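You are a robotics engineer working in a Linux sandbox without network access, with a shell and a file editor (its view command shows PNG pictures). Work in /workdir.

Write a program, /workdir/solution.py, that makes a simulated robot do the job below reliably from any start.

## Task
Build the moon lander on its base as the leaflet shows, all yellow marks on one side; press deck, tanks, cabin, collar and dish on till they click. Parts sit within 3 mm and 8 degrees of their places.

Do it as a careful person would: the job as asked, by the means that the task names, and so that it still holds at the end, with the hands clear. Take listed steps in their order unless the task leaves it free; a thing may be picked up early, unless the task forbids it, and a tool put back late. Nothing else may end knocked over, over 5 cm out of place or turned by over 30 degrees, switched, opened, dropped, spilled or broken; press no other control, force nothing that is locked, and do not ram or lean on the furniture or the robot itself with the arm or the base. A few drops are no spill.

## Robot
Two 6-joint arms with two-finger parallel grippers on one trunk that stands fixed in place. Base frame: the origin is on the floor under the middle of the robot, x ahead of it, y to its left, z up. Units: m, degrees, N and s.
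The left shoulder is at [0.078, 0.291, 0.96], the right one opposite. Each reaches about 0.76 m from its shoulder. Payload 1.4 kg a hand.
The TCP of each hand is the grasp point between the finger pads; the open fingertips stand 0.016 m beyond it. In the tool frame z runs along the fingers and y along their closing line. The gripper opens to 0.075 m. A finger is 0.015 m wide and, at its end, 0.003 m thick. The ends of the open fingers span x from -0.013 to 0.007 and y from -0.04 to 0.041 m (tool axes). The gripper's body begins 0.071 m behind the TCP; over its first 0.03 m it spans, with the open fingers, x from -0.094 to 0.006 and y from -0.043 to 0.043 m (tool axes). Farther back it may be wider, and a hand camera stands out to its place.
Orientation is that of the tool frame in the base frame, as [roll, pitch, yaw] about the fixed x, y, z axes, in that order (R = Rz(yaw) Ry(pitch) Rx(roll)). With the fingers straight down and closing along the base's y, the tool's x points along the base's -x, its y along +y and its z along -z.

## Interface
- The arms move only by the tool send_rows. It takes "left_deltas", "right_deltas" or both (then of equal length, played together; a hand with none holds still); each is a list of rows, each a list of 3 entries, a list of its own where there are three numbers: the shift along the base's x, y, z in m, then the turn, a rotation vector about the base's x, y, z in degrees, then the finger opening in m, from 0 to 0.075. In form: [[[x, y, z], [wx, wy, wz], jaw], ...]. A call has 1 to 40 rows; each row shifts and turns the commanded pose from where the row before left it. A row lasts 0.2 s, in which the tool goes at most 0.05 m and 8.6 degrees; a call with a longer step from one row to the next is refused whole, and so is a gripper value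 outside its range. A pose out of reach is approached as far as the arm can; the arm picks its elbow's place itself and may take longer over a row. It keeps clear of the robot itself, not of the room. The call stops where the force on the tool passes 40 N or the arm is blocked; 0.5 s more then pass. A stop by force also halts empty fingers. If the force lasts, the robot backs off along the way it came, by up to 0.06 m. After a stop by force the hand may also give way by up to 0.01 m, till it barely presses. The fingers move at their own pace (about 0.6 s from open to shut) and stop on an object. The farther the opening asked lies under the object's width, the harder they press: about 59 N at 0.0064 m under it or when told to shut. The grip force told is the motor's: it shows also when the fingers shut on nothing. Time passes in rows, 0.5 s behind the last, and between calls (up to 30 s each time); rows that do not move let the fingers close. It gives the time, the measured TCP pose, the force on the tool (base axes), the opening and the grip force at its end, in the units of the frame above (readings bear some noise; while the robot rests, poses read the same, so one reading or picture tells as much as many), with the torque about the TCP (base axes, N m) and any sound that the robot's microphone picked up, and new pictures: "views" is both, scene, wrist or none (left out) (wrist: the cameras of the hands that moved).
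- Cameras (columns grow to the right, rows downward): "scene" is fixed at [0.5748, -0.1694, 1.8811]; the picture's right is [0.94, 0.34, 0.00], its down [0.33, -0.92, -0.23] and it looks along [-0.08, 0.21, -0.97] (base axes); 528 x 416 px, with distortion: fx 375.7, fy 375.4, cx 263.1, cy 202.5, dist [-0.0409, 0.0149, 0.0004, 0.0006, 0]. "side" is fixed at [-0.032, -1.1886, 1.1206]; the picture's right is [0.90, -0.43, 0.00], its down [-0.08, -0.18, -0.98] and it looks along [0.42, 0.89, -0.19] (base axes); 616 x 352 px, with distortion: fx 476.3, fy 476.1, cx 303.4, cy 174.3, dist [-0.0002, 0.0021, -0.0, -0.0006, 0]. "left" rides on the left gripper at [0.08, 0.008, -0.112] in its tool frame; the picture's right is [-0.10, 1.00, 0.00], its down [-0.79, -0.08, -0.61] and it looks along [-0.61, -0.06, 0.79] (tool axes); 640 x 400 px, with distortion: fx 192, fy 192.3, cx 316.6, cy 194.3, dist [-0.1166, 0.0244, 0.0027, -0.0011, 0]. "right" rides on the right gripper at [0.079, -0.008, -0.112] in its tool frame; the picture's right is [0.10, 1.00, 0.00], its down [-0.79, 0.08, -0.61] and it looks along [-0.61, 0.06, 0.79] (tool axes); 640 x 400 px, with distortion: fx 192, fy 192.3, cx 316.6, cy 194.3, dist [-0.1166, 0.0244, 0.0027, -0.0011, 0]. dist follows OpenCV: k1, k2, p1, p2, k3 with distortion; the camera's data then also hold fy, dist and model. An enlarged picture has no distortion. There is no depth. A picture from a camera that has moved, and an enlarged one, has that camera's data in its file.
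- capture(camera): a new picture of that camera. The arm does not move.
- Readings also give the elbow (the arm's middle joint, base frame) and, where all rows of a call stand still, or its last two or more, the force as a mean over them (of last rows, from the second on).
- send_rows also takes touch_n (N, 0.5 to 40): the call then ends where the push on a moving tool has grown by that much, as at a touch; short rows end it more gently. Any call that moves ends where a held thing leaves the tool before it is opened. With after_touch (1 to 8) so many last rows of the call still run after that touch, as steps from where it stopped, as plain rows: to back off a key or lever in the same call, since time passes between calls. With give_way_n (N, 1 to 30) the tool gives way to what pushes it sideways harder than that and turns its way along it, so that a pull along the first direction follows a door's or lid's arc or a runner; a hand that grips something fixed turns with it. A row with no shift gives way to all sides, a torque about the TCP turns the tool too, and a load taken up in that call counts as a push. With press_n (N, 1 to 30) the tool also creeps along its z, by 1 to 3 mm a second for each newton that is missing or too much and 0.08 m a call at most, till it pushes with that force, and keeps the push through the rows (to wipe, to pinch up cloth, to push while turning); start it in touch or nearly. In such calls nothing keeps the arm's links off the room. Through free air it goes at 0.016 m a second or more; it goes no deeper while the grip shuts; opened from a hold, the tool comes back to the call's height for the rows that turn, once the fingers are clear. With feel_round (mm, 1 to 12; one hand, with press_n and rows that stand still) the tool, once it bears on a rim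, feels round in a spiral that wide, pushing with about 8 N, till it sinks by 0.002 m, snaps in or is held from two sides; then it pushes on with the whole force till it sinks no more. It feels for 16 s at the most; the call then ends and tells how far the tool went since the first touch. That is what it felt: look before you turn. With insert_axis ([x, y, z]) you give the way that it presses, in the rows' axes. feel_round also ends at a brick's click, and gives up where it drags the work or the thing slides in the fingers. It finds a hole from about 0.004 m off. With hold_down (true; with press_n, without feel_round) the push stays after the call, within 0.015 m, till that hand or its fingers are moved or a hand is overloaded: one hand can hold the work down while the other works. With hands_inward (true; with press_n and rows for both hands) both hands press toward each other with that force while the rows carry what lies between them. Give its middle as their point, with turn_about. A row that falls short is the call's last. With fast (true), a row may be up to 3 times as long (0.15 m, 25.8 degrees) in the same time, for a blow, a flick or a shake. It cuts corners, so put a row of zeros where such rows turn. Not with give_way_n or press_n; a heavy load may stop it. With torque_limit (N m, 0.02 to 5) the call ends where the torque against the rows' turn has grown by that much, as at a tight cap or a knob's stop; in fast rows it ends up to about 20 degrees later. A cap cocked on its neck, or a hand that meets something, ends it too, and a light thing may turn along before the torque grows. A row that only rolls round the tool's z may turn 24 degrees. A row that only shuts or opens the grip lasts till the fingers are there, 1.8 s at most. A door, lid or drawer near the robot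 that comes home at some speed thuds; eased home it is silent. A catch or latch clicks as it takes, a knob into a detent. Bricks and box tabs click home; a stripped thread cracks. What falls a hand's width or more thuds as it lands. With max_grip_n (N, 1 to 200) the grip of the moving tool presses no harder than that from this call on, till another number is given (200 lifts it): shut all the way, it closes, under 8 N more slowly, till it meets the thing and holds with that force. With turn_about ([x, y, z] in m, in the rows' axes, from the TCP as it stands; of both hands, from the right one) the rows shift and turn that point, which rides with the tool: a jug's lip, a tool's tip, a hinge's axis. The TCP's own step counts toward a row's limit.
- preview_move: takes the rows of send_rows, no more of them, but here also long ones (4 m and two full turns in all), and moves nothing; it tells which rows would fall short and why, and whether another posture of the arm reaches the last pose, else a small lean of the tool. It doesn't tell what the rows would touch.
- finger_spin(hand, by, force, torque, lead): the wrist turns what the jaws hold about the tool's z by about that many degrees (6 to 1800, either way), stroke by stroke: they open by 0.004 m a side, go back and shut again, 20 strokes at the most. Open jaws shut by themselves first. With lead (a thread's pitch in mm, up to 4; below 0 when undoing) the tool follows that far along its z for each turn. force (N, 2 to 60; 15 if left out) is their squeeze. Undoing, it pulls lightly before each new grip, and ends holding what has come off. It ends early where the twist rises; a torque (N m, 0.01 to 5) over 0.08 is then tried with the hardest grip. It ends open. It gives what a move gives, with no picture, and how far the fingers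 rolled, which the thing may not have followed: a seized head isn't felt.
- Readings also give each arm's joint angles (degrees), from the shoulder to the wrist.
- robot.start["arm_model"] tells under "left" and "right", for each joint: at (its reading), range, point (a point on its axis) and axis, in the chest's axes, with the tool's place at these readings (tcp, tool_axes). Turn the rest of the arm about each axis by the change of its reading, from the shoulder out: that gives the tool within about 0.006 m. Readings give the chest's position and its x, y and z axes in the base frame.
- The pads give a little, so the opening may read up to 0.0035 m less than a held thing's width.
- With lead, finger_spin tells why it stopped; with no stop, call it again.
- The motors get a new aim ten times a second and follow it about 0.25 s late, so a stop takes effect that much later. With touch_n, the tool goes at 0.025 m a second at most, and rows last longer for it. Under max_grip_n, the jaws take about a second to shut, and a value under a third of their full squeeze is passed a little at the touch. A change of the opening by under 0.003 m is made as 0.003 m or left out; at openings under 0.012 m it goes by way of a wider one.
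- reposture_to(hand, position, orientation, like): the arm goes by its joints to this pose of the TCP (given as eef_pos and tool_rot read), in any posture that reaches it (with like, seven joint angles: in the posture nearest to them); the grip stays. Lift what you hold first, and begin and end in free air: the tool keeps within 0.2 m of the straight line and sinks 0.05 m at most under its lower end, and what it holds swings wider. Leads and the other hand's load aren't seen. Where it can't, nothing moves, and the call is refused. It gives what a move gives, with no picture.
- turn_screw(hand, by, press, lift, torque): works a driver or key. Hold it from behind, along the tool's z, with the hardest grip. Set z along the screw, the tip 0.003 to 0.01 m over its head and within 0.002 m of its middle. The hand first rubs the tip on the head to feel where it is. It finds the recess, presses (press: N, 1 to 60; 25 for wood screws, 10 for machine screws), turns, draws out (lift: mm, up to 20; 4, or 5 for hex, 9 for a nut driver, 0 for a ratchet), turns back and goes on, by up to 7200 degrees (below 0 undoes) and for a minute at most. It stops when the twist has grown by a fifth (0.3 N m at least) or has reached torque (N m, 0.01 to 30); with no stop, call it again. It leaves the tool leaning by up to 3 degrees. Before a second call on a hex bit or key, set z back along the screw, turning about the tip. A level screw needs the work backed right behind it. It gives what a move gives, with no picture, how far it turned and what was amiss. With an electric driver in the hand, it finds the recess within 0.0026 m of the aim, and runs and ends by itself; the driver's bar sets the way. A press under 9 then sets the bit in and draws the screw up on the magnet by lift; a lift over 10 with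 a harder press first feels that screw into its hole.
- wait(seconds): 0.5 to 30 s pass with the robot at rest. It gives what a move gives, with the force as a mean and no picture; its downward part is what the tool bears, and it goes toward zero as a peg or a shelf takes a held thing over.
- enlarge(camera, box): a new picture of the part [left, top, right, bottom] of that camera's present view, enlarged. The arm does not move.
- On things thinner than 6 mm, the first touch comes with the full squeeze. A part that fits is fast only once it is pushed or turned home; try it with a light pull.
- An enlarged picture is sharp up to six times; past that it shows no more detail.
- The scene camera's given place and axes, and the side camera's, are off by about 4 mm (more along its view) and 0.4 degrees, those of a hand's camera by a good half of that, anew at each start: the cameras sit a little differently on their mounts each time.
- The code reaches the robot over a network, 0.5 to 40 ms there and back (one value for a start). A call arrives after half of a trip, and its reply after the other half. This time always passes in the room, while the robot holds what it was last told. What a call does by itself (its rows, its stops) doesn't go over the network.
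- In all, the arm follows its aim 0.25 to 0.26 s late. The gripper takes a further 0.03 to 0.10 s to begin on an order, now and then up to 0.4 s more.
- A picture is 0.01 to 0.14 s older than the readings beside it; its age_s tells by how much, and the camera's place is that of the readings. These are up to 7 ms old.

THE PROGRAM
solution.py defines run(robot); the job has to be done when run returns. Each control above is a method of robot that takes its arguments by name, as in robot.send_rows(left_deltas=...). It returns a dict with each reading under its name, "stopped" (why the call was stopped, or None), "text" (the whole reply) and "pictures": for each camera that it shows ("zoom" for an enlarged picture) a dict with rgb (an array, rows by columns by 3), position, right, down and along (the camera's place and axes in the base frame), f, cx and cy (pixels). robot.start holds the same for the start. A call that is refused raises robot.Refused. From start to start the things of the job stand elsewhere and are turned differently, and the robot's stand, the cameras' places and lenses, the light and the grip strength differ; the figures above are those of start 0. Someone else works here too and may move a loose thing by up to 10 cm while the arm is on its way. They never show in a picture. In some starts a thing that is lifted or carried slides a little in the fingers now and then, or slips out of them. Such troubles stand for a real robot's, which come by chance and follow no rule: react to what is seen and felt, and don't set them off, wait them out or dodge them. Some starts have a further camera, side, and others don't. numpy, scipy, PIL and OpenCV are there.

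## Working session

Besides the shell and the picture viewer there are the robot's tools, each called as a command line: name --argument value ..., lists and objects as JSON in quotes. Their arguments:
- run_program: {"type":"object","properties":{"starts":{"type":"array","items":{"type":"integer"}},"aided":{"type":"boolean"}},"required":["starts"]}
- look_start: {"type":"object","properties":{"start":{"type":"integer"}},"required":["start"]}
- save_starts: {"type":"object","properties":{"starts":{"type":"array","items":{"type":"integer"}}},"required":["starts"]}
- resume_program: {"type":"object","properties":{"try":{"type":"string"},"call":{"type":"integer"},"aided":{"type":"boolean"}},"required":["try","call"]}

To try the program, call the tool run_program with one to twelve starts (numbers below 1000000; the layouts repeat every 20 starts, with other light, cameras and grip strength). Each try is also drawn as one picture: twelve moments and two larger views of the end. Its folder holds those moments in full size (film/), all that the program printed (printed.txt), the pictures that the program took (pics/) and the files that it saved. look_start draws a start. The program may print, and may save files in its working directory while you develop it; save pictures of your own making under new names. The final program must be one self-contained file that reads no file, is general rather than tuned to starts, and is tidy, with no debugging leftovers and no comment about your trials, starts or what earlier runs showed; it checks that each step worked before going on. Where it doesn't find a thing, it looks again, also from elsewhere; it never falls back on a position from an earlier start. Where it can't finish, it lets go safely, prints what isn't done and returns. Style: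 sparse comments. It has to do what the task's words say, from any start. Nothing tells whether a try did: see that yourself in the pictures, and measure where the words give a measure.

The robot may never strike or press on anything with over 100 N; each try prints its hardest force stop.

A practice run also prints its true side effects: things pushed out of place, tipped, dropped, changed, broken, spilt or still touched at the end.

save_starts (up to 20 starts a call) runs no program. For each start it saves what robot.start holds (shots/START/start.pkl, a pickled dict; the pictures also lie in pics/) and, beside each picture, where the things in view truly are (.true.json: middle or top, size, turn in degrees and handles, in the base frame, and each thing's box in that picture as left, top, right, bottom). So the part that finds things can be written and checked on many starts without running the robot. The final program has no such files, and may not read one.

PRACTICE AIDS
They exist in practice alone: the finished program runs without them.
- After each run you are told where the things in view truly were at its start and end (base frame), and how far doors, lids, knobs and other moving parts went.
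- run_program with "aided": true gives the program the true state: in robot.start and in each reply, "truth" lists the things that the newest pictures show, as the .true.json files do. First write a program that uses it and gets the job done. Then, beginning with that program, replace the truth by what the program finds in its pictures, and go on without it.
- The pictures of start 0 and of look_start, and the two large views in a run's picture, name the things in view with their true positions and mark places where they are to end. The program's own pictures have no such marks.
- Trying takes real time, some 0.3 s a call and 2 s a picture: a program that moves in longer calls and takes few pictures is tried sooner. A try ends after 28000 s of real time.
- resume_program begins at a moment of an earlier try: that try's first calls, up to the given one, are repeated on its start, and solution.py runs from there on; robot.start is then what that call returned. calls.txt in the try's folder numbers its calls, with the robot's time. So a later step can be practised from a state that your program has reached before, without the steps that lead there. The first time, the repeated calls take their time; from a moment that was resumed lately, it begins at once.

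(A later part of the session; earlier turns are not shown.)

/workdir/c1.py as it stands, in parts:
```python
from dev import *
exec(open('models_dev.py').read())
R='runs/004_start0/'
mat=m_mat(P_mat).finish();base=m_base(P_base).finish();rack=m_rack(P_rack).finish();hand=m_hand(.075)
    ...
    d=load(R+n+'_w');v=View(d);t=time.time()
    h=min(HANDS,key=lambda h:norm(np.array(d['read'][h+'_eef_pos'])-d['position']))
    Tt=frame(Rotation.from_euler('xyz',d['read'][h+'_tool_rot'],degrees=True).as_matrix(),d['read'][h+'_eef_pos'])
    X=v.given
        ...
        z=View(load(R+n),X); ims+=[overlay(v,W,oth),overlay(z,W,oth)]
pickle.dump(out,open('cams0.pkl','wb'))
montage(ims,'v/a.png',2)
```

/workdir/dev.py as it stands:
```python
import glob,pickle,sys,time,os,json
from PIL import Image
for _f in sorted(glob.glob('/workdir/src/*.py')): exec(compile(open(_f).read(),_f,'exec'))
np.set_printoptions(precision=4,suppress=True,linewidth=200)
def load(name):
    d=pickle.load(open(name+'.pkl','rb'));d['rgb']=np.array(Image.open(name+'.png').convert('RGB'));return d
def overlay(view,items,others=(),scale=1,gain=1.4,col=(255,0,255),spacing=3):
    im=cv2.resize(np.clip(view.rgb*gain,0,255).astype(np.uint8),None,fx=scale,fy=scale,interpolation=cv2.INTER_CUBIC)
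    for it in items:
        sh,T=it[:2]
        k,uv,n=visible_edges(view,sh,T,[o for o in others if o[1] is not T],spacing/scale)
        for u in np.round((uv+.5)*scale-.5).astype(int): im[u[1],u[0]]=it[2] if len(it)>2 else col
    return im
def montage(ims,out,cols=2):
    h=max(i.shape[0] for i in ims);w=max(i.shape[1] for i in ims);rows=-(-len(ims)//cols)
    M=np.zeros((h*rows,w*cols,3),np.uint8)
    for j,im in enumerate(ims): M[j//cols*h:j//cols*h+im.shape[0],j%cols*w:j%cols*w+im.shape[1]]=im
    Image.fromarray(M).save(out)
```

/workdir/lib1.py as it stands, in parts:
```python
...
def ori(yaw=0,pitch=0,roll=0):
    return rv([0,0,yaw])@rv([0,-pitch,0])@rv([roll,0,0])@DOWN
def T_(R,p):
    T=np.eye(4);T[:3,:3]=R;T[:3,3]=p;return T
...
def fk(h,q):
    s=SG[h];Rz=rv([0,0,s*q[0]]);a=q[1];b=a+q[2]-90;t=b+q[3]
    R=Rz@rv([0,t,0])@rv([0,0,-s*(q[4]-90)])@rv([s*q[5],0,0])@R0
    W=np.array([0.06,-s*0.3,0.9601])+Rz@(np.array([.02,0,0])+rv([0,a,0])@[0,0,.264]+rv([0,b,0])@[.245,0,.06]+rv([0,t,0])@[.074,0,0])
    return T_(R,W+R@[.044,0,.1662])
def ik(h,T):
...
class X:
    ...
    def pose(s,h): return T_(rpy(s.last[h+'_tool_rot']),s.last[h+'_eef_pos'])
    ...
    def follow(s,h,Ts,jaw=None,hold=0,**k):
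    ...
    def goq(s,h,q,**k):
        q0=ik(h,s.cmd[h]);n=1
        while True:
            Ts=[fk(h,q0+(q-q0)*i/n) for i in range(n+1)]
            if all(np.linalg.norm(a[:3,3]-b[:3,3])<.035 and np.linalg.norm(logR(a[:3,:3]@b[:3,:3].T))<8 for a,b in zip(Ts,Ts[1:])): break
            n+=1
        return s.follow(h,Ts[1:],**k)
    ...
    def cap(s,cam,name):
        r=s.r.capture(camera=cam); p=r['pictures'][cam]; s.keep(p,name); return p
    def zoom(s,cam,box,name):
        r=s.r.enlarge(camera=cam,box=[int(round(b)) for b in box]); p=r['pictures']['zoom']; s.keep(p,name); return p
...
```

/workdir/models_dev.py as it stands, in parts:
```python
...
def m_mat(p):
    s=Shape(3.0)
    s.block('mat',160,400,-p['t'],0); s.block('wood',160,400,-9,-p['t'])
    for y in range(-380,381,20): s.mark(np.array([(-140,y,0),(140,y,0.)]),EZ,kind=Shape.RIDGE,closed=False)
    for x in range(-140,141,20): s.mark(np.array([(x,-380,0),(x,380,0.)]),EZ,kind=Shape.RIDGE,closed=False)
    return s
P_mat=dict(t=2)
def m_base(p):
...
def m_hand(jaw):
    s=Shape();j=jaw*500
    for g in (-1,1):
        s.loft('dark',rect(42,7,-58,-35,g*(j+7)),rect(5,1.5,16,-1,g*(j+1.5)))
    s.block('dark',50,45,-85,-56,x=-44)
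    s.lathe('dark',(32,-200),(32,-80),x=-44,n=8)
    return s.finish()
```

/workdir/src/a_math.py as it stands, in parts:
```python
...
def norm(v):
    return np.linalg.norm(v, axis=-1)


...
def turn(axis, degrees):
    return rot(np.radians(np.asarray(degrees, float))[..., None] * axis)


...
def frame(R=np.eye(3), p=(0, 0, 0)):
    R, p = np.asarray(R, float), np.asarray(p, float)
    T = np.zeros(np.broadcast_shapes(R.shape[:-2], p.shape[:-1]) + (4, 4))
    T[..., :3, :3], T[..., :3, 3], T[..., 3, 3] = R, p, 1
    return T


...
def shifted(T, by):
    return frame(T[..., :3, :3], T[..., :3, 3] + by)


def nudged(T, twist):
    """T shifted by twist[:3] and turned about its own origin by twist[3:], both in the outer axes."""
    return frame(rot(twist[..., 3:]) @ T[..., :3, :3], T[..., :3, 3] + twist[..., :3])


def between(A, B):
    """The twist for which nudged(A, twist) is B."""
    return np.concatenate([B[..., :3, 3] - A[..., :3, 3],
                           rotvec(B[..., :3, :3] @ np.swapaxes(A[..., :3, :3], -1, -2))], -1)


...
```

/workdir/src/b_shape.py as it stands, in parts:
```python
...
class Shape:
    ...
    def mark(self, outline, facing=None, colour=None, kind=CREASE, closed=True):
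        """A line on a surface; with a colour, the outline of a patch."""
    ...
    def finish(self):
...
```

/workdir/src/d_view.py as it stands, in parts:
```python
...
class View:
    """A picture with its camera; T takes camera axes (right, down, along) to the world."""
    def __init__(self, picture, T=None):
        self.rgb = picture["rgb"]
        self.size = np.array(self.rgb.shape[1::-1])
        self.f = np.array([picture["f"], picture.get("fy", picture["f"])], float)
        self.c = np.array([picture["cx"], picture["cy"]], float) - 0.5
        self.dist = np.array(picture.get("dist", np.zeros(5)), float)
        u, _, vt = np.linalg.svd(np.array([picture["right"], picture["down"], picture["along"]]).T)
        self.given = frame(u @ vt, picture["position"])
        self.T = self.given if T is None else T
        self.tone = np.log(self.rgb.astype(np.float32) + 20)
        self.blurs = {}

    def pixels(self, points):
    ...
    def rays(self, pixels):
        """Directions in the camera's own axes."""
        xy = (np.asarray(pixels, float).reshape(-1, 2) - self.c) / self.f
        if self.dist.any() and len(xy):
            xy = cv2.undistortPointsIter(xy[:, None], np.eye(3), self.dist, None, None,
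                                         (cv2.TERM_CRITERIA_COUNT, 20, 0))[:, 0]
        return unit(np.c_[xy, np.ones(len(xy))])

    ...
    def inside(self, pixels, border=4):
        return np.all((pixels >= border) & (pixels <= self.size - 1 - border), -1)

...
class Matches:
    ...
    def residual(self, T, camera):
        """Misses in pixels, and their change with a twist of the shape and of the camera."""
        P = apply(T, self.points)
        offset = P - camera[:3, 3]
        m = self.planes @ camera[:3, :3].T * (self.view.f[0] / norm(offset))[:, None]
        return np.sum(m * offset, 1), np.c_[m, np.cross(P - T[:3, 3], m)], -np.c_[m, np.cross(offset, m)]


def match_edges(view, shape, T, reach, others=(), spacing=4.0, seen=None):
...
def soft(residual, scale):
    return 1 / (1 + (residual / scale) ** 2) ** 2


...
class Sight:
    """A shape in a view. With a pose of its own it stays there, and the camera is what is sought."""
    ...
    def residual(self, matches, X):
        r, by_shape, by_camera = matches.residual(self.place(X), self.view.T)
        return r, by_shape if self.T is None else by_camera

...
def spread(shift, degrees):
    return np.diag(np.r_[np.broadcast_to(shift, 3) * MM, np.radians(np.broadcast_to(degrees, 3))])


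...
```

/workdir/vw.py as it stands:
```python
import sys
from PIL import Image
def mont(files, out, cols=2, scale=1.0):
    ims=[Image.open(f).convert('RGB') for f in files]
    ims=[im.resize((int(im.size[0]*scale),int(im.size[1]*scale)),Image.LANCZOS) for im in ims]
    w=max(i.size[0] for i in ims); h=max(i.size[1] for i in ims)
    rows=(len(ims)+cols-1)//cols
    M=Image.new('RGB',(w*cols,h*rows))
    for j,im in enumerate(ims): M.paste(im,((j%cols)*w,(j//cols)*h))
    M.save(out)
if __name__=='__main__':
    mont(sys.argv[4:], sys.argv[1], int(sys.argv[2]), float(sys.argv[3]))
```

View /workdir/v/a.png

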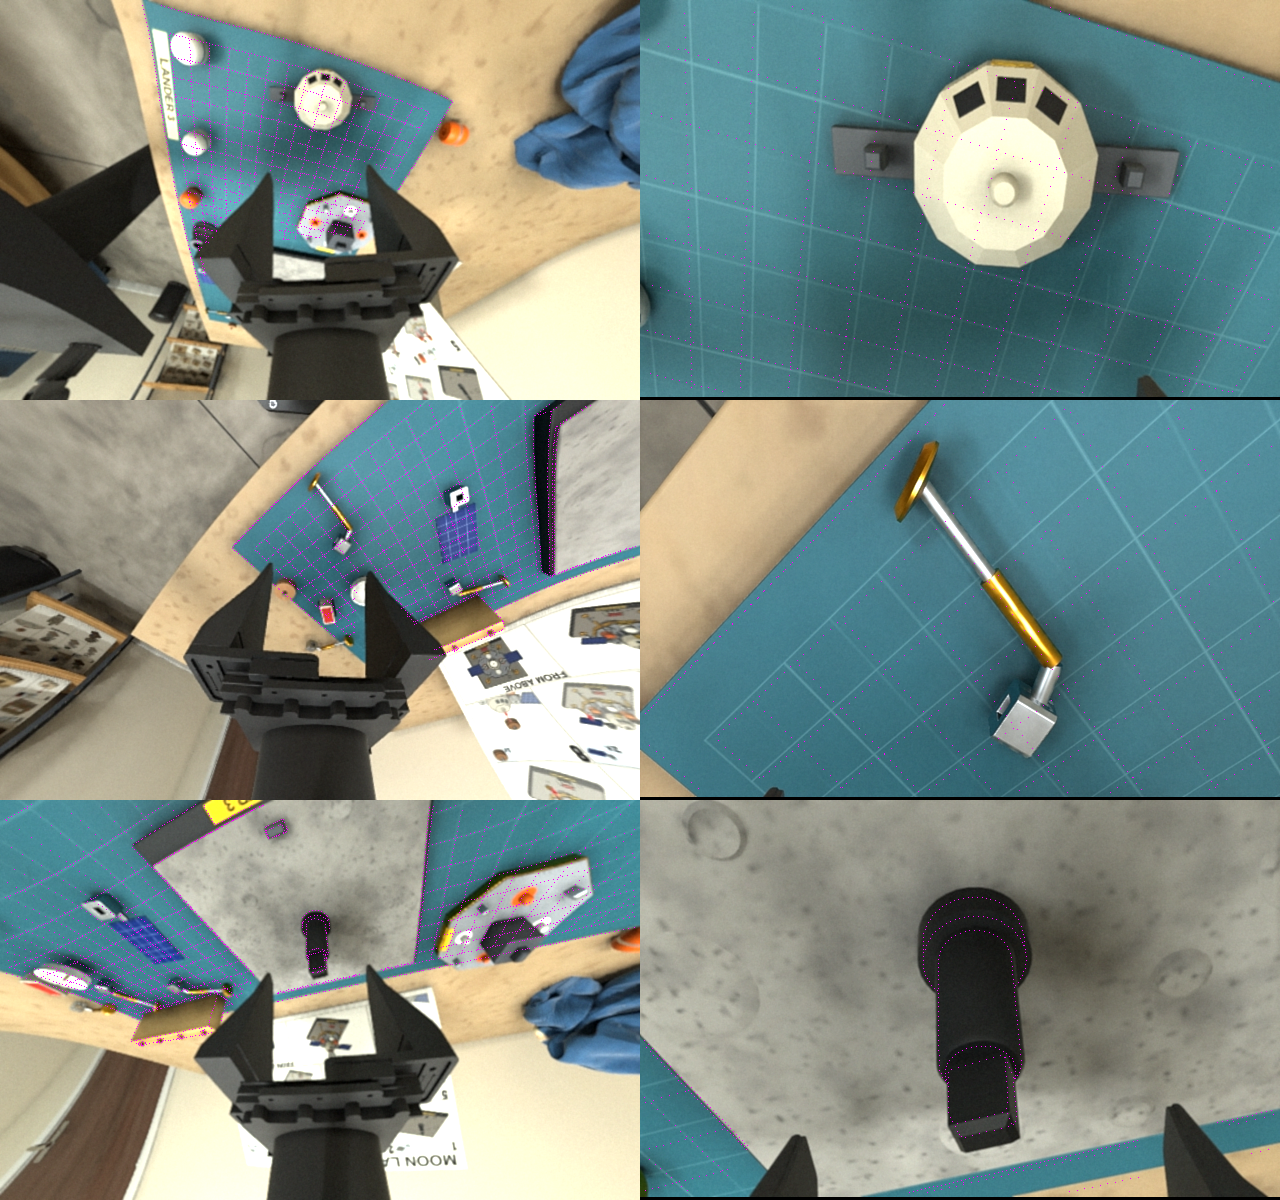

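```bash
cd /workdir; cat > ba.py <<'E'
from dev import *
exec(open('models_dev.py').read())
def seg(s): return [np.concatenate(v) for v in list(zip(*s.lines))[:2]]
class BA:
    """cams: name->T ; views: list (camname, View, [objnames], extra occluders fn); objs: name->(kind,T,root)"""
    def __init__(s,cams,camroot,views,objs,P,fixed={}):
        s.cams,s.camroot,s.views,s.objs,s.P,s.fixed=cams,camroot,views,objs,P,fixed
        s.P0={k:dict(v) for k,v in P.items()};s.dc=np.zeros(4)
    def shapes(s):
        s.sh={k:globals()['m_'+k](p).finish() for k,p in s.P.items()}
    def step(s,reach,dims=True,sig=1.0,pix=False):
        s.shapes();idx={};n=0
        for c in s.cams: idx[c]=np.arange(n,n+s.camroot[c].shape[1]);n+=len(idx[c])
        for o,(k,T,root) in s.objs.items(): idx['o'+o]=np.arange(n,n+root.shape[1]);n+=root.shape[1]
        D={};keys={}
        for k,p in s.P.items():
            keys[k]=[x for x in p if x not in s.fixed.get(k,())] if dims and s.fixed.get(k)!='all' else []
            idx['k'+k]=np.arange(n,n+len(keys[k]));n+=len(keys[k]);a,b,kk,part=s.sh[k].dev;D[k]=[]
            for x in keys[k]:
                a2,b2=seg(globals()['m_'+k]({**p,x:p[x]+1e-3}));D[k].append((a2[kk]+(b2-a2)[kk]*part[:,None]-s.sh[k].points)/1e-3)
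            D[k]=np.array(D[k]).reshape(len(keys[k]),len(kk),3)
        idx['pix']=np.arange(n,n+4);n+=4
        H=np.eye(n);g=np.zeros(n);stat={}
        for k in s.P: 
            i=idx['k'+k];H[i,i]=1/sig**2;g[i]=[(s.P[k][x]-s.P0[k][x])/sig**2 for x in keys[k]]
        for c,v,names,extra in s.views:
            v.T=s.cams[c]
            for o in names:
                k,T,root=s.objs[o]
                oth=[(s.sh[k2],T2,-2e-5) for o2,(k2,T2,_) in s.objs.items() if o2!=o]+extra(v)
                m=match_edges(v,s.sh[k],T,reach,oth,3)
                if len(m.index)<5: continue
                r,Jo,Jc=m.residual(T,v.T);w=m.weight*soft(r,0.6*reach)*(0.2 if v.dist.any() else 1)
                Jd=np.einsum('dnc,nc->nd',D[k][:,m.index]@T[:3,:3].T,Jo[:,:3])
                Jp=np.zeros((len(r),4));j=0 if v.dist.any() else 2
                if pix: Jp[:,j:j+2]=m.planes[:,:2]
                J=np.c_[Jc@s.camroot[c],Jo@root,Jd,Jp];i=np.r_[idx[c],idx['o'+o],idx['k'+k],idx['pix']]
                H[np.ix_(i,i)]+=(J.T*w)@J;g[i]+=(J.T*w)@r
                st=stat.setdefault(k,np.zeros(3));st+=[(w*r*r).sum(),w.sum(),m.expected]
        d=-np.linalg.solve(H,g);s.sd=np.sqrt(np.diag(np.linalg.inv(H)));s.idx=idx;s.keys=keys
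        for c in s.cams: s.cams[c]=nudged(s.cams[c],s.camroot[c]@d[idx[c]])
        for o,(k,T,root) in s.objs.items(): s.objs[o]=(k,nudged(T,root@d[idx['o'+o]]),root)
        for k in s.P:
            for x,dx in zip(keys[k],d[idx['k'+k]]): s.P[k][x]+=float(dx)
        dp=d[idx['pix']];s.dc+=dp
        for c,v,_,_ in s.views: v.c=v.c+(dp[:2] if v.dist.any() else dp[2:])
        print(reach,' '.join(f'{k}:{np.sqrt(a/b):.2f}' for k,(a,b,c) in stat.items()),s.dc)
    def report(s):
        for k in s.P:
            if s.keys[k]: print(k,', '.join(f"{x}={s.P[k][x]:.2f}"+('?' if sd>0.15 else '') for x,sd in zip(s.keys[k],s.sd[s.idx['k'+k]])))
def tool(d):
    h=min(HANDS,key=lambda h:norm(np.array(d['read'][h+'_eef_pos'])-d['position']))
    return h,frame(Rotation.from_euler('xyz',d['read'][h+'_tool_rot'],degrees=True).as_matrix(),d['read'][h+'_eef_pos'])
E
python3 - <<'E'
s=open('/workdir/models_dev.py').read()
s=s.replace("s.mark(np.array([(-140,y,0),(140,y,0.)])","s.mark(np.array([(-140,y+p[f'y{y}'],0),(140,y+p[f'y{y}'],0.)])").replace("s.mark(np.array([(x,-380,0),(x,380,0.)])","s.mark(np.array([(x+p[f'x{x}'],-380,0),(x+p[f'x{x}'],380,0.)])")
s=s.replace("P_mat=dict(t=2)","P_mat=dict(t=2,**{f'y{y}':0 for y in range(-380,381,20)},**{f'x{y}':0 for y in range(-140,141,20)})")
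open('/workdir/models_dev.py','w').write(s)
E
cat > c2.py <<'E'
from ba import *
import ba
R='runs/004_start0/'
c0=pickle.load(open('cams0.pkl','rb'));hand=m_hand(.075)
P={k:dict(globals()['P_'+k]) for k in 'mat base rack bell tank collar dish rover leg wing deck cabin'.split()}
Tm=frame(p=(0.521,0.1075,0.749));flat=spread(5,5)[:,[0,1,5]];rnd=spread(5,5)[:,[0,1]];full=spread(5,5)
objs=dict(mat=('mat',Tm,np.zeros((6,0))),base=('base',shifted(Tm,[.03,0,0]),flat),rack=('rack',shifted(Tm,[.115,-.27,0]),flat))
cams={};views=[];croot={}
for n,(h,X) in c0.items():
    cams[n]=X;croot[n]=full
    for suf in ('_w',''):
        d=load(R+n+suf);v=View(d);M=inv(v.given)@tool(d)[1]
        views.append((n,v,['mat','base','rack'],lambda v,M=M:[(hand,v.T@M,0.003)]))
for n,rng_ in (('sc',range(9)),('sd',range(9,16))):
    vs=[View(load(R+f'{n}{i}')) for i in rng_];croot[n]=full
    sh={k:getattr(ba,'m_'+k)(P[k]).finish() for k in ('mat','base','rack')}
    cams[n]=fit([Sight(v,sh[k],[],objs[k][1]) for v in vs for k in sh],vs[0].given,spread(4,.4)).T
    views+=[(n,v,['mat','base','rack'],lambda v:[]) for v in vs]
B=BA(cams,croot,views,objs,P)
for r in (5,4,3): B.step(r,pix=r<5)
def up(x,y,yaw): return frame(turn(EZ,yaw),(x,y,.749))
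def cen(k,c,Rm): return frame(Rm,np.array(c)-Rm@B.sh[k].centre)
lie=lambda yaw,s:turn(EZ,yaw)@turn(EX,90*s)
new=dict(bell=('bell',up(.404,.196,0),rnd),tank=('tank',up(.393,.283,0),rnd),tank2=('tank',up(.408,.472,0),rnd),tank3=('tank',up(.409,.375,0),rnd),collar=('collar',up(.444,-.288,0),rnd),dish=('dish',up(.503,-.203,0),rnd),rover=('rover',up(.508,-.267,-28),flat),
 wing=('wing',cen('wing',(.502,-.077,.756),turn(EZ,-11)),flat),wing2=('wing',cen('wing',(.391,.036,.756),turn(EZ,-84)),flat),deck=('deck',up(.62,.285,86),flat),cabin=('cabin',up(.541,.458,-79),flat),
 leg=('leg',cen('leg',(.406,-.183,.758),lie(109,1)),full),leg2=('leg',cen('leg',(.573,-.2,.758),lie(-42,1)),full),leg3=('leg',cen('leg',(.596,-.08,.758),lie(4,1)),full))
for o,(k,T,root) in new.items():
    vs=[v for c,v,_,_ in views if not v.dist.any() and v.inside(v.pixels(T[:3,3]),20)]
    for c,v,_,_ in views: v.T=B.cams[c]
    f=fit([Sight(v,B.sh[k]) for v in vs],T,root);print(o,len(vs),round(f.score,2),between(T,f.T)[:3]*1e3)
    B.objs[o]=(k,f.T,root)
    for c,v,names,_ in views:
        if v in vs: names.append(o)
for r in (8,6,6,4,4,3,3,2.5,2,2): B.step(r,pix=True)
B.report()
pickle.dump((B.cams,B.objs,B.P),open('ba0.pkl','wb'))
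B.shapes()
O=[(B.sh[k],T,-2e-5) for k,T,_ in B.objs.values()]
pick=lambda n:[v for c,v,_,_ in views if c==n][1]
for out,l in (('a',['leg1','leg2','collar1','rover1','dish1','wing1']),('b',['bell1','tank1','cabin1','deck1','post0','peg1'])):
    montage([overlay(pick(n),[o[:2] for o in O[1:]],O,spacing=2) for n in l],f'v/{out}.png',3)
for o in ('base','rack'): print(o,between(Tm,B.objs[o][1]))
E
time python3 c2.py
```

```text
5 mat:0.86 base:1.08 rack:0.76 [0. 0. 0. 0.]
4 mat:0.66 base:0.81 rack:0.58 [-0.0013  0.0748 -0.2076 -0.2622]
3 mat:0.50 base:0.68 rack:0.45 [ 0.0859  0.0985 -0.0461 -0.4684]
bell 7 0.33 [1.1307 8.4395 0.    ]
tank 7 0.26 [4.4715 7.7932 0.    ]
tank2 4 0.75 [1.0773 8.0979 0.    ]
tank3 4 0.71 [1.0392 7.9914 0.    ]
collar 5 0.4 [1.1906 7.4528 0.    ]
dish 9 0.45 [0.6127 7.1592 0.    ]
rover 7 0.44 [0.9596 7.28   0.    ]
wing 8 0.44 [0.4082 7.8659 0.    ]
wing2 3 0.72 [0.691 8.32  0.   ]
deck 8 0.36 [0.9482 7.5131 0.    ]
cabin 9 0.37 [0.8026 7.943  0.    ]
leg 6 0.44 [ 1.4145  7.4792 -0.8389]
leg2 6 0.55 [ 0.9043  7.5647 -0.6037]
leg3 5 0.56 [ 0.912   7.0489 -0.6442]
8 mat:1.07 base:1.24 bell:1.91 rack:0.98 tank:1.51 cabin:1.65 collar:1.63 deck:1.73 dish:1.54 leg:1.36 rover:1.39 wing:1.28 [ 0.0274  0.3305 -1.2266 -0.4975]
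6 mat:0.78 base:0.96 bell:1.43 rack:0.83 tank:0.97 cabin:1.10 collar:1.16 deck:1.18 dish:1.12 leg:1.13 rover:0.97 wing:0.85 [-0.0591  0.4104 -2.5581 -0.7619]
6 mat:0.75 base:0.93 bell:1.37 rack:0.85 tank:0.91 cabin:1.01 collar:1.08 deck:1.05 dish:1.11 leg:1.12 rover:0.90 wing:0.67 [ 0.0334  0.3944 -2.844  -1.2139]
4 mat:0.52 base:0.75 bell:1.01 rack:0.65 tank:0.62 cabin:0.70 collar:0.79 deck:0.82 dish:0.89 leg:0.90 rover:0.69 wing:0.48 [ 0.1863  0.3541 -2.5598 -1.5627]
4 mat:0.50 base:0.73 bell:0.95 rack:0.66 tank:0.67 cabin:0.60 collar:0.71 deck:0.74 dish:0.86 leg:0.83 rover:0.68 wing:0.46 [ 0.2692  0.3137 -2.344  -1.8252]
3 mat:0.38 base:0.65 bell:0.76 rack:0.54 tank:0.54 cabin:0.47 collar:0.56 deck:0.62 dish:0.65 leg:0.67 rover:0.57 wing:0.40 [ 0.3332  0.2467 -2.0358 -2.1129]
3 mat:0.37 base:0.64 bell:0.72 rack:0.54 tank:0.53 cabin:0.46 collar:0.53 deck:0.59 dish:0.58 leg:0.61 rover:0.56 wing:0.39 [ 0.3612  0.1779 -1.8655 -2.3953]
2.5 mat:0.33 base:0.60 bell:0.64 rack:0.49 tank:0.47 cabin:0.41 collar:0.48 deck:0.53 dish:0.49 leg:0.55 rover:0.51 wing:0.35 [ 0.389   0.1225 -1.7089 -2.6251]
2 mat:0.27 base:0.54 bell:0.53 rack:0.39 tank:0.40 cabin:0.35 collar:0.41 deck:0.44 dish:0.38 leg:0.48 rover:0.43 wing:0.31 [ 0.4217  0.0877 -1.4921 -2.753 ]
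2 mat:0.27 base:0.53 bell:0.52 rack:0.38 tank:0.39 cabin:0.35 collar:0.39 deck:0.43 dish:0.37 leg:0.47 rover:0.42 wing:0.31 [ 0.4409  0.0644 -1.3381 -2.8301]
mat t=2.09, y-380=-0.15, y-360=-0.59, y-340=-0.25, y-320=0.07, y-300=-0.36, y-280=-0.05, y-260=-0.50, y-240=-0.15, y-220=0.15, y-200=-0.30, y-180=0.05, y-160=-0.41, y-140=-0.04, y-120=0.22, y-100=-0.32, y-80=0.08, y-60=-0.34?, y-40=-0.01, y-20=0.32, y0=-0.15, y20=0.16, y40=-0.33, y60=0.22, y80=0.34, y100=-0.02, y120=0.12, y140=-0.22, y160=0.04, y180=0.33, y200=-0.14, y220=0.17, y240=-0.31, y260=-0.01, y280=0.28, y300=-0.20, y320=0.12, y340=-0.33, y360=-0.00, y380=0.35, x-140=-0.18, x-120=-0.17, x-100=-0.15, x-80=-0.13, x-60=-0.12, x-40=-0.10, x-20=-0.10, x0=-0.09, x20=-0.08, x40=-0.05, x60=-0.05, x80=-0.04, x100=-0.06, x120=-0.01, x140=0.02
base a=97.00, b=94.69, h=12.54, x=-6.35, ga=89.57, gb=91.89, gh=15.37, gx=-0.73, fr=12.97, fh=23.75, r=8.91, z1=56.49, r2=7.99, z2=57.89, ka=4.00, kb=6.00, z3=71.27?, ka2=3.46, kb2=6.21, z4=73.46, ra=2.63, rb=6.73, rx=-76.98, rz=18.63?, ra2=3.59, rb2=6.21, rz2=21.49, la=5.10, lb=35.19, lx=-97.11
rack a=9.84, b=89.95, h=53.82, r=2.78, z1=59.74, r2=1.98?, z2=60.29?, d=47.94
bell r0=24.39, r1=23.82, z1=5.16, r2=23.82, r3=21.34, z3=11.63, r4=20.36, r5=13.85, z5=25.88, r6=15.14, h=33.63, ri=9.49
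tank r0=10.67, r1=12.45, r=13.04, z2=4.07?, z3=19.93?, r4=12.27, r5=10.75, r6=7.16?, r7=2.86?, b0=10.91, b1=13.81, ri=3.60?
collar r=14.11, h=13.18, pr=2.93, z1=20.09, pr2=2.05, z2=21.07, b0=3.78, b1=5.78
dish r0=9.91, z0=10.96, r1=17.61, z1=15.42, r=19.15, h=25.07, ri=17.52
rover a=16.95, b=8.01, h=17.60, wx=11.00, wr=4.53, wz=4.68, wy=11.02, la=14.08, lb=6.57, lz=18.34
leg a=7.81, b=7.74, h=13.84, cut=1.33, ri=3.73, kx=19.07, kz=4.03, fx=37.96, fz=-49.66, r0=2.23, az=6.74, m=52.39?, r1=2.93, r2=1.59, fr0=7.95, z0=-54.09, fr=10.00, z1=-51.27, z2=-51.25
wing a=7.87, b=8.80, h=13.78, cut=1.34, ri=3.41, x0=18.09, x1=80.14, lb=2.83, lz0=-0.02, lz=2.72, w=21.94, z0=0.00, z1=1.97
deck r=61.64, h0=10.37, r1=61.30, h=12.10, a=16.91, b=16.95, ch=41.79, cut=3.01, ka=3.94, kb=6.98, z3=49.46, ka2=2.76, kb2=5.76, z4=51.07, tx=40.09, pr=3.99, pz=18.63, pr2=2.79, pz2=19.91, rr=8.95, sr=3.03, sx=52.15, sz=19.37?, sr2=3.21, sz2=21.79, la=3.18, lb=15.93, lx=-58.39
cabin r=27.11, z1=24.17, r2=17.04, h=40.07, pr=4.06, pz=42.77?, pr2=2.84, pz2=47.22, ab=6.85, aa=55.87, az0=0.10?, az=4.69, sr=3.01, sx=41.01, sz=12.84?, sr2=2.10, sz2=15.74, wb=3.95, w0=27.63, w1=35.43, hb=4.47?, h0=4.20?, h1=19.06?
base [0.0302 0.0004 0.     0.     0.     0.0004]
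rack [ 0.1152 -0.2698  0.      0.      0.     -0.0003]
real	0m32.270s
user	0m55.605s
sys	0m1.041s
```

```bash
cd /workdir; cat > c3.py <<'E'
from dev import *
R='runs/004_start0/'
def reg(w,z):
    k=z.f[0]/w.f[0]
    H,W=z.rgb.shape[:2];u,v=np.meshgrid(np.arange(W),np.arange(H))
    P=z.rays(np.c_[u.ravel(),v.ravel()]);w.T=np.eye(4)
    m=w.pixels(P).reshape(H,W,2).astype(np.float32)
    a=cv2.remap(w.rgb.astype(np.float32).mean(2),m,None,cv2.INTER_CUBIC);b=cv2.GaussianBlur(z.rgb.astype(np.float32).mean(2),(0,0),k*0.9)
    a,b=(x-cv2.GaussianBlur(x,(0,0),k*4) for x in (a,b))
    cc,M=cv2.findTransformECC(b[20:-20,20:-20],a[20:-20,20:-20],np.eye(2,3,dtype=np.float32),cv2.MOTION_TRANSLATION)
    return round(k,2),round(cc,2),np.round(M[:,2],2),np.round(M[:,2]/k,2),np.round(z.c+.5,1)
for n in ['leg0','leg1','rover0','rover1','rack','deck0','deck1','cabin0','post1','peg1','dish2']:
    print(n,*reg(View(load(R+n+'_w')),View(load(R+n))))
for i in (0,1,2,6,7): print(*reg(View(load(R+'sc')),View(load(R+f'sc{i}'))))
E
python3 c3.py; cat runs/004_start0/calls.txt | sed -n 22,27p | cut -c1-200
```

```text
22 10.2 s capture
23 10.3 s enlarge
24 12.9 s send_rows
25 12.9 s capture
26 13.1 s enlarge
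27 15.8 s send_rowsTraceback (most recent call last):
  File "/workdir/c3.py", line 13, in <module>
    print(n,*reg(View(load(R+n+'_w')),View(load(R+n))))
             ~~~^^^^^^^^^^^^^^^^^^^^^^^^^^^^^^^^^^^^^^
  File "/workdir/c3.py", line 10, in reg
    cc,M=cv2.findTransformECC(b[20:-20,20:-20],a[20:-20,20:-20],np.eye(2,3,dtype=np.float32),cv2.MOTION_TRANSLATION)
         ~~~~~~~~~~~~~~~~~~~~^^^^^^^^^^^^^^^^^^^^^^^^^^^^^^^^^^^^^^^^^^^^^^^^^^^^^^^^^^^^^^^^^^^^^^^^^^^^^^^^^^^^^^^
cv2.error: OpenCV(4.12.0) /io/opencv/modules/video/src/ecc.cpp:589: error: (-7:Iterations do not converge) The algorithm stopped before its convergence. The correlation is going to be minimized. Images may be uncorrelated or non-overlapped in function 'findTransformECC'
```

```bash
cd /workdir; python3 - <<'E'
s=open('c3.py').read()
s=s.replace("    cc,M=cv2.findTransformECC(b[20:-20,20:-20],a[20:-20,20:-20],np.eye(2,3,dtype=np.float32),cv2.MOTION_TRANSLATION)\n","""    C=cv2.matchTemplate(a[10:-10,10:-10],b[30:-30,30:-30],cv2.TM_CCOEFF_NORMED);j,i=np.unravel_index(C[1:-1,1:-1].argmax(),(39,39));j+=1;i+=1;cc=float(C.max())
    sub=lambda p,q,r:0.5*(p-r)/(p-2*q+r)
    M=np.array([[0,0,i-20+sub(*C[j,i-1:i+2])],[0,0,j-20+sub(*C[j-1:j+2,i])]])
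""")
open('c3.py','w').write(s)
E
python3 c3.py
```

```text
leg0 3.56 0.89 [12.05  1.29] [3.38 0.36] [301.1 501.4]
leg1 3.65 0.8 [-7.78 13.15] [-2.13  3.6 ] [305.2 448.7]
rover0 5.52 0.92 [3.33 1.23] [0.6  0.22] [319.9 642.8]
rover1 5.69 0.58 [-13.23  40.5 ] [-2.32  7.11] [286.9 529.5]
rack 2.19 0.65 [-6.59  7.41] [-3.01  3.38] [317.4 370.1]
deck0 2.61 0.67 [-7.98  4.47] [-3.05  1.71] [351.6 426.3]
deck1 2.73 0.85 [1.43 3.1 ] [0.52 1.13] [319.  369.7]
cabin0 3.1 0.92 [-3.15 -1.72] [-1.02 -0.55] [340.8 469. ]
post1 3.71 0.88 [1.33 6.7 ] [0.36 1.8 ] [338.  416.3]
peg1 5.68 0.8 [ 4.76 23.35] [0.84 4.11] [349.8 540.5]
dish2 5.44 0.88 [7.41 4.06] [1.36 0.75] [270.1 622.3]
5.5 0.9 [ 0.31 -0.24] [ 0.06 -0.04] [148.9 198.2]
5.47 0.87 [ 0.31 -0.21] [ 0.06 -0.04] [-70.5 462.3]
5.46 0.93 [-0.18  0.59] [-0.03  0.11] [-32.5 758.4]
5.48 0.91 [0.05 0.05] [0.01 0.01] [ 264.6 -126.4]
5.45 0.89 [0.06 0.04] [0.01 0.01] [ 533.1 -270.1]
```

```bash
cd /workdir; cat > e3.py <<'E'
import sys; sys.path.insert(0,'/workdir')
from lib1 import *
out=open('out.txt','w')
def P(*a): print(*a,file=out)
def run(robot):
    x=X(robot)
    def wait(t=0.5): x.last=robot.wait(seconds=t)
    def qq(h): return ik(h,x.pose(h))
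    x.goq('left',np.array([-40,0,90,80,90,0.]))
    h='right'
    q0=ik(h,T_(ori(10,20),[0.5,-0.2,0.86]))
    x.goq(h,q0)
    for i in range(6):
        P('settle',x.last['time_s'],qq(h)-q0,x.pose(h)[:3,3]); wait()
    for j in range(6):
        st=0.3 if j==0 else 0.6
        L=[]
        for k in list(range(1,8))+list(range(6,-8,-1))+list(range(-6,1)):
            q=q0.copy();q[j]+=k*st
            x.follow(h,[fk(h,q)],hold=1);L.append(qq(h)[j]-q0[j])
        P('joint',j,st,np.round(L,2).tolist())
    rng=np.random.default_rng(0)
    band=np.array([0.5,1.7,1.4,2.1,1.2,2.7])
    for mode in range(2):
      for t in range(5):
        q=q0+rng.normal(size=6)*[1,1,1,2,2,4]
        seq=[(2.2,2.2,-1.8,-1.8,1.4,1.4,-1.1,-1.1,0.8,0.8,-.5,-.5,0,0),(2.5,-2.5,2.2,-2.2,1.9,-1.9,1.6,-1.6,1.3,-1.3,1,-1,.7,-.7,.4,0)][mode]
        try:
            x.follow(h,[fk(h,q+a*band*[1,1,-1,-1,1,1]*0.6) for a in seq],hold=1)
        except robot.Refused as e: P('refused',e);break
        P('dither',mode,qq(h)-q,(x.pose(h)[:3,3]-fk(h,q)[:3,3])*1e3)
    x.cmd[h]=x.cmd[h]
    # own camera at several openings
    x.goq(h,ik(h,T_(ori(0,0),[0.45,-0.42,0.86])),hold=4)
    for jaw in (0.075,0.05,0.025,0.014,0.0):
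        x.follow(h,[],jaw=jaw,hold=5); P('jaw',jaw,x.last['right_grip_width'])
        x.cap(h,f'own{jaw}_w'); x.zoom(h,[230,130,410,242],f'own{jaw}')
    pickle.dump(x.log,open('log.pkl','wb'))
E
cp e3.py solution.py
```

```text
(no output)
```

run_program --starts '[0]'

```text
start 0: the program ran to its end; ended at 198 s after 198 calls; force stops 0; side effects: none; picture: runs/005_start0/film.png
truly, at the start (base frame, m): engine bell middle [0.404, 0.196, 0.766], turned -93.0 degrees; landing leg middle [0.406, -0.183, 0.758], turned 109.0 degrees; landing leg middle [0.596, -0.08, 0.758], turned 4.0 degrees; landing leg middle [0.573, -0.314, 0.754], turned 19.0 degrees; landing leg middle [0.573, -0.2, 0.758], turned -42.0 degrees; solar wing middle [0.502, -0.077, 0.756], turned -11.0 degrees; solar wing middle [0.391, 0.036, 0.756], turned -84.0 degrees; moon rover middle [0.508, -0.267, 0.758], turned -28.0 degrees; descent deck middle [0.62, 0.285, 0.774], turned -4.0 degrees; orange lander tank middle [0.702, 0.469, 0.753], turned -83.0 degrees; orange lander tank middle [0.393, 0.283, 0.763], turned 44.0 degrees; white lander tank middle [0.408, 0.472, 0.763], turned 117.0 degrees; white lander tank middle [0.409, 0.375, 0.763], turned 52.0 degrees; crew cabin middle [0.541, 0.458, 0.772], turned -169.0 degrees; docking collar middle [0.444, -0.288, 0.759], turned 121.0 degrees; dish antenna middle [0.503, -0.203, 0.761], turned 28.0 degrees
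truly, at the end (base frame, m): engine bell middle [0.404, 0.196, 0.766], turned -93.0 degrees; landing leg middle [0.406, -0.183, 0.758], turned 109.0 degrees; landing leg middle [0.596, -0.08, 0.758], turned 4.0 degrees; landing leg middle [0.573, -0.314, 0.754], turned 19.0 degrees; landing leg middle [0.573, -0.2, 0.758], turned -42.0 degrees; solar wing middle [0.502, -0.077, 0.756], turned -11.0 degrees; solar wing middle [0.391, 0.036, 0.756], turned -84.0 degrees; moon rover middle [0.508, -0.267, 0.758], turned -28.0 degrees; descent deck middle [0.62, 0.285, 0.774], turned -4.0 degrees; orange lander tank middle [0.702, 0.469, 0.753], turned -83.0 degrees; orange lander tank middle [0.393, 0.283, 0.763], turned 44.0 degrees; white lander tank middle [0.408, 0.472, 0.763], turned 117.0 degrees; white lander tank middle [0.409, 0.375, 0.763], turned 52.0 degrees; crew cabin middle [0.541, 0.458, 0.772], turned -169.0 degrees; docking collar middle [0.444, -0.288, 0.759], turned 121.0 degrees; dish antenna middle [0.503, -0.203, 0.761], turned 28.0 degrees
```

```bash
cd /workdir; R=$(ls -d runs/*|tail -1); cat $R/out.txt;  python3 vw.py v/a.png 3 1 $R/own0.075.png $R/own0.025.png $R/own0.0.png
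```

```text
settle 5.3 [-0.4657 -1.3644  1.3989  1.9448 -0.6484 -1.3612] [ 0.4873 -0.2057  0.8621]
settle 6.4 [-0.2816 -1.3201  1.1536  1.0453 -0.5656 -0.6291] [ 0.4919 -0.2029  0.8635]
settle 7.4 [-0.2816 -1.3201  1.1536  1.0453 -0.5656 -0.6291] [ 0.4919 -0.2029  0.8635]
settle 8.4 [-0.2816 -1.3201  1.1536  1.0453 -0.5656 -0.6291] [ 0.4919 -0.2029  0.8635]
settle 9.5 [-0.2816 -1.3201  1.1536  1.0453 -0.5656 -0.6291] [ 0.4919 -0.2029  0.8635]
settle 10.5 [-0.2816 -1.3201  1.1536  1.0453 -0.5656 -0.6291] [ 0.4919 -0.2029  0.8635]
joint 0 0.3 [-0.18, 0.21, 0.37, 0.64, 0.93, 1.45, 1.66, 1.59, 1.42, 1.34, 1.34, 0.94, 0.69, 0.38, 0.12, -0.19, -0.55, -0.79, -1.18, -1.42, -1.68, -1.64, -1.48, -1.29, -1.25, -0.97, -0.82, -0.49]
joint 1 0.6 [-0.51, 0.02, 0.61, 0.86, 1.99, 2.52, 2.83, 2.75, 2.84, 2.84, 2.74, 2.64, 2.2, 1.85, 0.88, 0.56, -0.35, -0.78, -1.25, -1.87, -2.6, -2.58, -2.66, -2.56, -2.53, -2.44, -1.85, -1.27]
joint 2 0.6 [0.62, 0.64, 0.97, 2.01, 2.72, 3.01, 3.65, 3.57, 3.56, 3.61, 2.95, 2.44, 1.78, 1.15, 0.69, -0.08, -0.51, -1.09, -1.9, -2.18, -3.17, -3.12, -3.13, -3.08, -2.9, -1.63, -1.25, -0.3]
joint 3 0.6 [0.43, 0.41, 0.84, 1.13, 2.17, 2.61, 2.95, 2.91, 2.91, 2.8, 2.63, 2.59, 1.94, 0.98, 0.44, -0.18, -0.99, -1.12, -1.54, -2.69, -2.83, -3.04, -3.04, -3.05, -2.88, -2.64, -1.4, -1.21]
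joint 4 0.6 [0.29, 0.58, 0.86, 1.77, 2.57, 2.85, 3.67, 3.67, 3.35, 2.96, 2.05, 1.77, 1.38, 0.46, 0.05, -0.74, -1.14, -2.05, -2.34, -3.25, -3.35, -3.36, -3.14, -2.84, -2.43, -1.64, -1.24, -0.43]
joint 5 0.6 [-0.16, 0.47, 1.14, 1.78, 2.41, 3.09, 3.19, 3.19, 3.1, 3.1, 2.84, 2.04, 1.29, 0.56, 0.28, -0.46, -0.74, -1.48, -2.22, -2.95, -3.27, -3.21, -3.19, -3.1, -2.39, -1.75, -1.13, -0.57]
dither 0 [ 0.0915  0.4189  0.2255 -0.052  -0.0443  0.2039] [-1.9835  0.5629 -4.1613]
dither 0 [-0.0062  0.4175 -0.0984 -0.0131 -0.2129  0.1689] [-0.3165  0.6386 -2.7113]
dither 0 [-0.1538  0.1195  0.5856 -0.2096 -0.023  -0.0538] [-2.2272 -1.6515 -3.7364]
dither 0 [-0.0431  0.253   0.3481  0.054  -0.0833  0.0761] [-2.6046 -0.6449 -3.4536]
refused row 1 steps farther than a row can; nothing moved
refused row 2 steps farther than a row can; nothing moved
jaw 0.075 0.0751
jaw 0.05 0.05
jaw 0.025 0.0251
jaw 0.014 0.014
jaw 0.0 0.0
```

View /workdir/v/a.png

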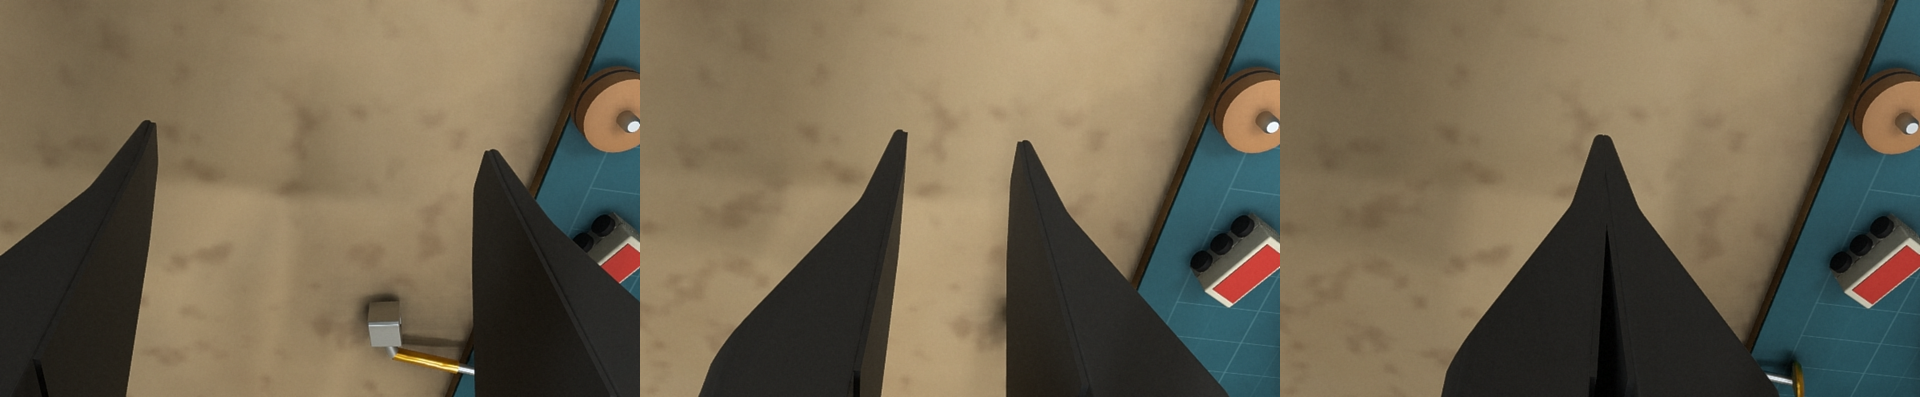

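run_program --starts '[0,19]' --aided true

```text
start 0: the program ran to its end; ended at 148 s after 108 calls; force stops 0; side effects: none; picture: runs/006_start0/film.png
truly, at the start (base frame, m): engine bell middle [0.404, 0.196, 0.766], turned -93.0 degrees; landing leg middle [0.406, -0.183, 0.758], turned 109.0 degrees; landing leg middle [0.596, -0.08, 0.758], turned 4.0 degrees; landing leg middle [0.573, -0.314, 0.754], turned 19.0 degrees; landing leg middle [0.573, -0.2, 0.758], turned -42.0 degrees; solar wing middle [0.502, -0.077, 0.756], turned -11.0 degrees; solar wing middle [0.391, 0.036, 0.756], turned -84.0 degrees; moon rover middle [0.508, -0.267, 0.758], turned -28.0 degrees; descent deck middle [0.62, 0.285, 0.774], turned -4.0 degrees; orange lander tank middle [0.702, 0.469, 0.753], turned -83.0 degrees; orange lander tank middle [0.393, 0.283, 0.763], turned 44.0 degrees; white lander tank middle [0.408, 0.472, 0.763], turned 117.0 degrees; white lander tank middle [0.409, 0.375, 0.763], turned 52.0 degrees; crew cabin middle [0.541, 0.458, 0.772], turned -169.0 degrees; docking collar middle [0.444, -0.288, 0.759], turned 121.0 degrees; dish antenna middle [0.503, -0.203, 0.761], turned 28.0 degrees
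truly, at the end (base frame, m): engine bell middle [0.404, 0.196, 0.766], turned -93.0 degrees; landing leg middle [0.406, -0.183, 0.758], turned 109.0 degrees; landing leg middle [0.596, -0.08, 0.758], turned 4.0 degrees; landing leg middle [0.573, -0.314, 0.754], turned 19.0 degrees; landing leg middle [0.573, -0.2, 0.758], turned -42.0 degrees; solar wing middle [0.502, -0.077, 0.756], turned -11.0 degrees; solar wing middle [0.391, 0.036, 0.756], turned -84.0 degrees; moon rover middle [0.508, -0.267, 0.758], turned -28.0 degrees; descent deck middle [0.62, 0.285, 0.774], turned -4.0 degrees; orange lander tank middle [0.702, 0.469, 0.753], turned -83.0 degrees; orange lander tank middle [0.393, 0.283, 0.763], turned 44.0 degrees; white lander tank middle [0.408, 0.472, 0.763], turned 117.0 degrees; white lander tank middle [0.409, 0.375, 0.763], turned 52.0 degrees; crew cabin middle [0.541, 0.458, 0.772], turned -169.0 degrees; docking collar middle [0.444, -0.288, 0.759], turned 121.0 degrees; dish antenna middle [0.503, -0.203, 0.761], turned 28.0 degrees

start 19: the program ran to its end; ended at 83 s after 68 calls; force stops 0; side effects: none; picture: runs/006_start19/film.png
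truly, at the start (base frame, m): engine bell middle [0.365, 0.045, 0.766], turned -90.0 degrees; landing leg middle [0.565, -0.298, 0.783], turned -180.0 degrees; landing leg middle [0.565, -0.346, 0.783], turned -180.0 degrees; landing leg middle [0.565, -0.394, 0.783], turned -180.0 degrees; landing leg middle [0.557, -0.5, 0.754], turned -5.0 degrees; solar wing middle [0.333, -0.282, 0.756], turned -103.0 degrees; solar wing middle [0.47, -0.279, 0.756], turned -73.0 degrees; moon rover middle [0.427, -0.397, 0.758], turned -163.0 degrees; descent deck middle [0.535, 0.095, 0.774], turned -90.0 degrees; orange lander tank middle [0.626, 0.223, 0.763], turned 105.0 degrees; orange lander tank middle [0.289, 0.094, 0.752], turned 89.0 degrees; white lander tank middle [0.317, 0.25, 0.763], turned -169.0 degrees; white lander tank middle [0.406, 0.13, 0.763], turned 13.0 degrees; crew cabin middle [0.39, 0.358, 0.763], turned -140.0 degrees; docking collar middle [0.379, -0.424, 0.759], turned 89.0 degrees; dish antenna middle [0.463, -0.474, 0.761], turned 44.0 degrees
truly, at the end (base frame, m): engine bell middle [0.365, 0.045, 0.766], turned -90.0 degrees; landing leg middle [0.565, -0.298, 0.783], turned -180.0 degrees; landing leg middle [0.565, -0.346, 0.783], turned -180.0 degrees; landing leg middle [0.565, -0.394, 0.783], turned -180.0 degrees; landing leg middle [0.557, -0.5, 0.754], turned -5.0 degrees; solar wing middle [0.333, -0.282, 0.756], turned -103.0 degrees; solar wing middle [0.47, -0.279, 0.756], turned -73.0 degrees; moon rover middle [0.427, -0.397, 0.758], turned -163.0 degrees; descent deck middle [0.535, 0.095, 0.774], turned -90.0 degrees; orange lander tank middle [0.626, 0.223, 0.763], turned 105.0 degrees; orange lander tank middle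 [0.289, 0.094, 0.752], turned 89.0 degrees; white lander tank middle [0.317, 0.25, 0.763], turned -169.0 degrees; white lander tank middle [0.406, 0.13, 0.763], turned 13.0 degrees; crew cabin middle [0.39, 0.358, 0.763], turned -140.0 degrees; docking collar middle [0.379, -0.424, 0.759], turned 89.0 degrees; dish antenna middle [0.463, -0.474, 0.761], turned 44.0 degrees
```

```bash
cd /workdir; tail -3 /tmp/load.txt; cat runs/00[67]*/out.txt; R=$(ls -d runs/*start0|tail -1); python3 vw.py v/a.png 2 1.5 $R/grip0.png $R/grip1.png $R/grip0b.png $R/grip1b.png
```

```text
0.15 0.10 0.08
0.21 0.11 0.09
0.18 0.11 0.09
1798942651.5097005
no view deck0
1798942785.8695624
1798942650.5972178
1798942729.9621055
```

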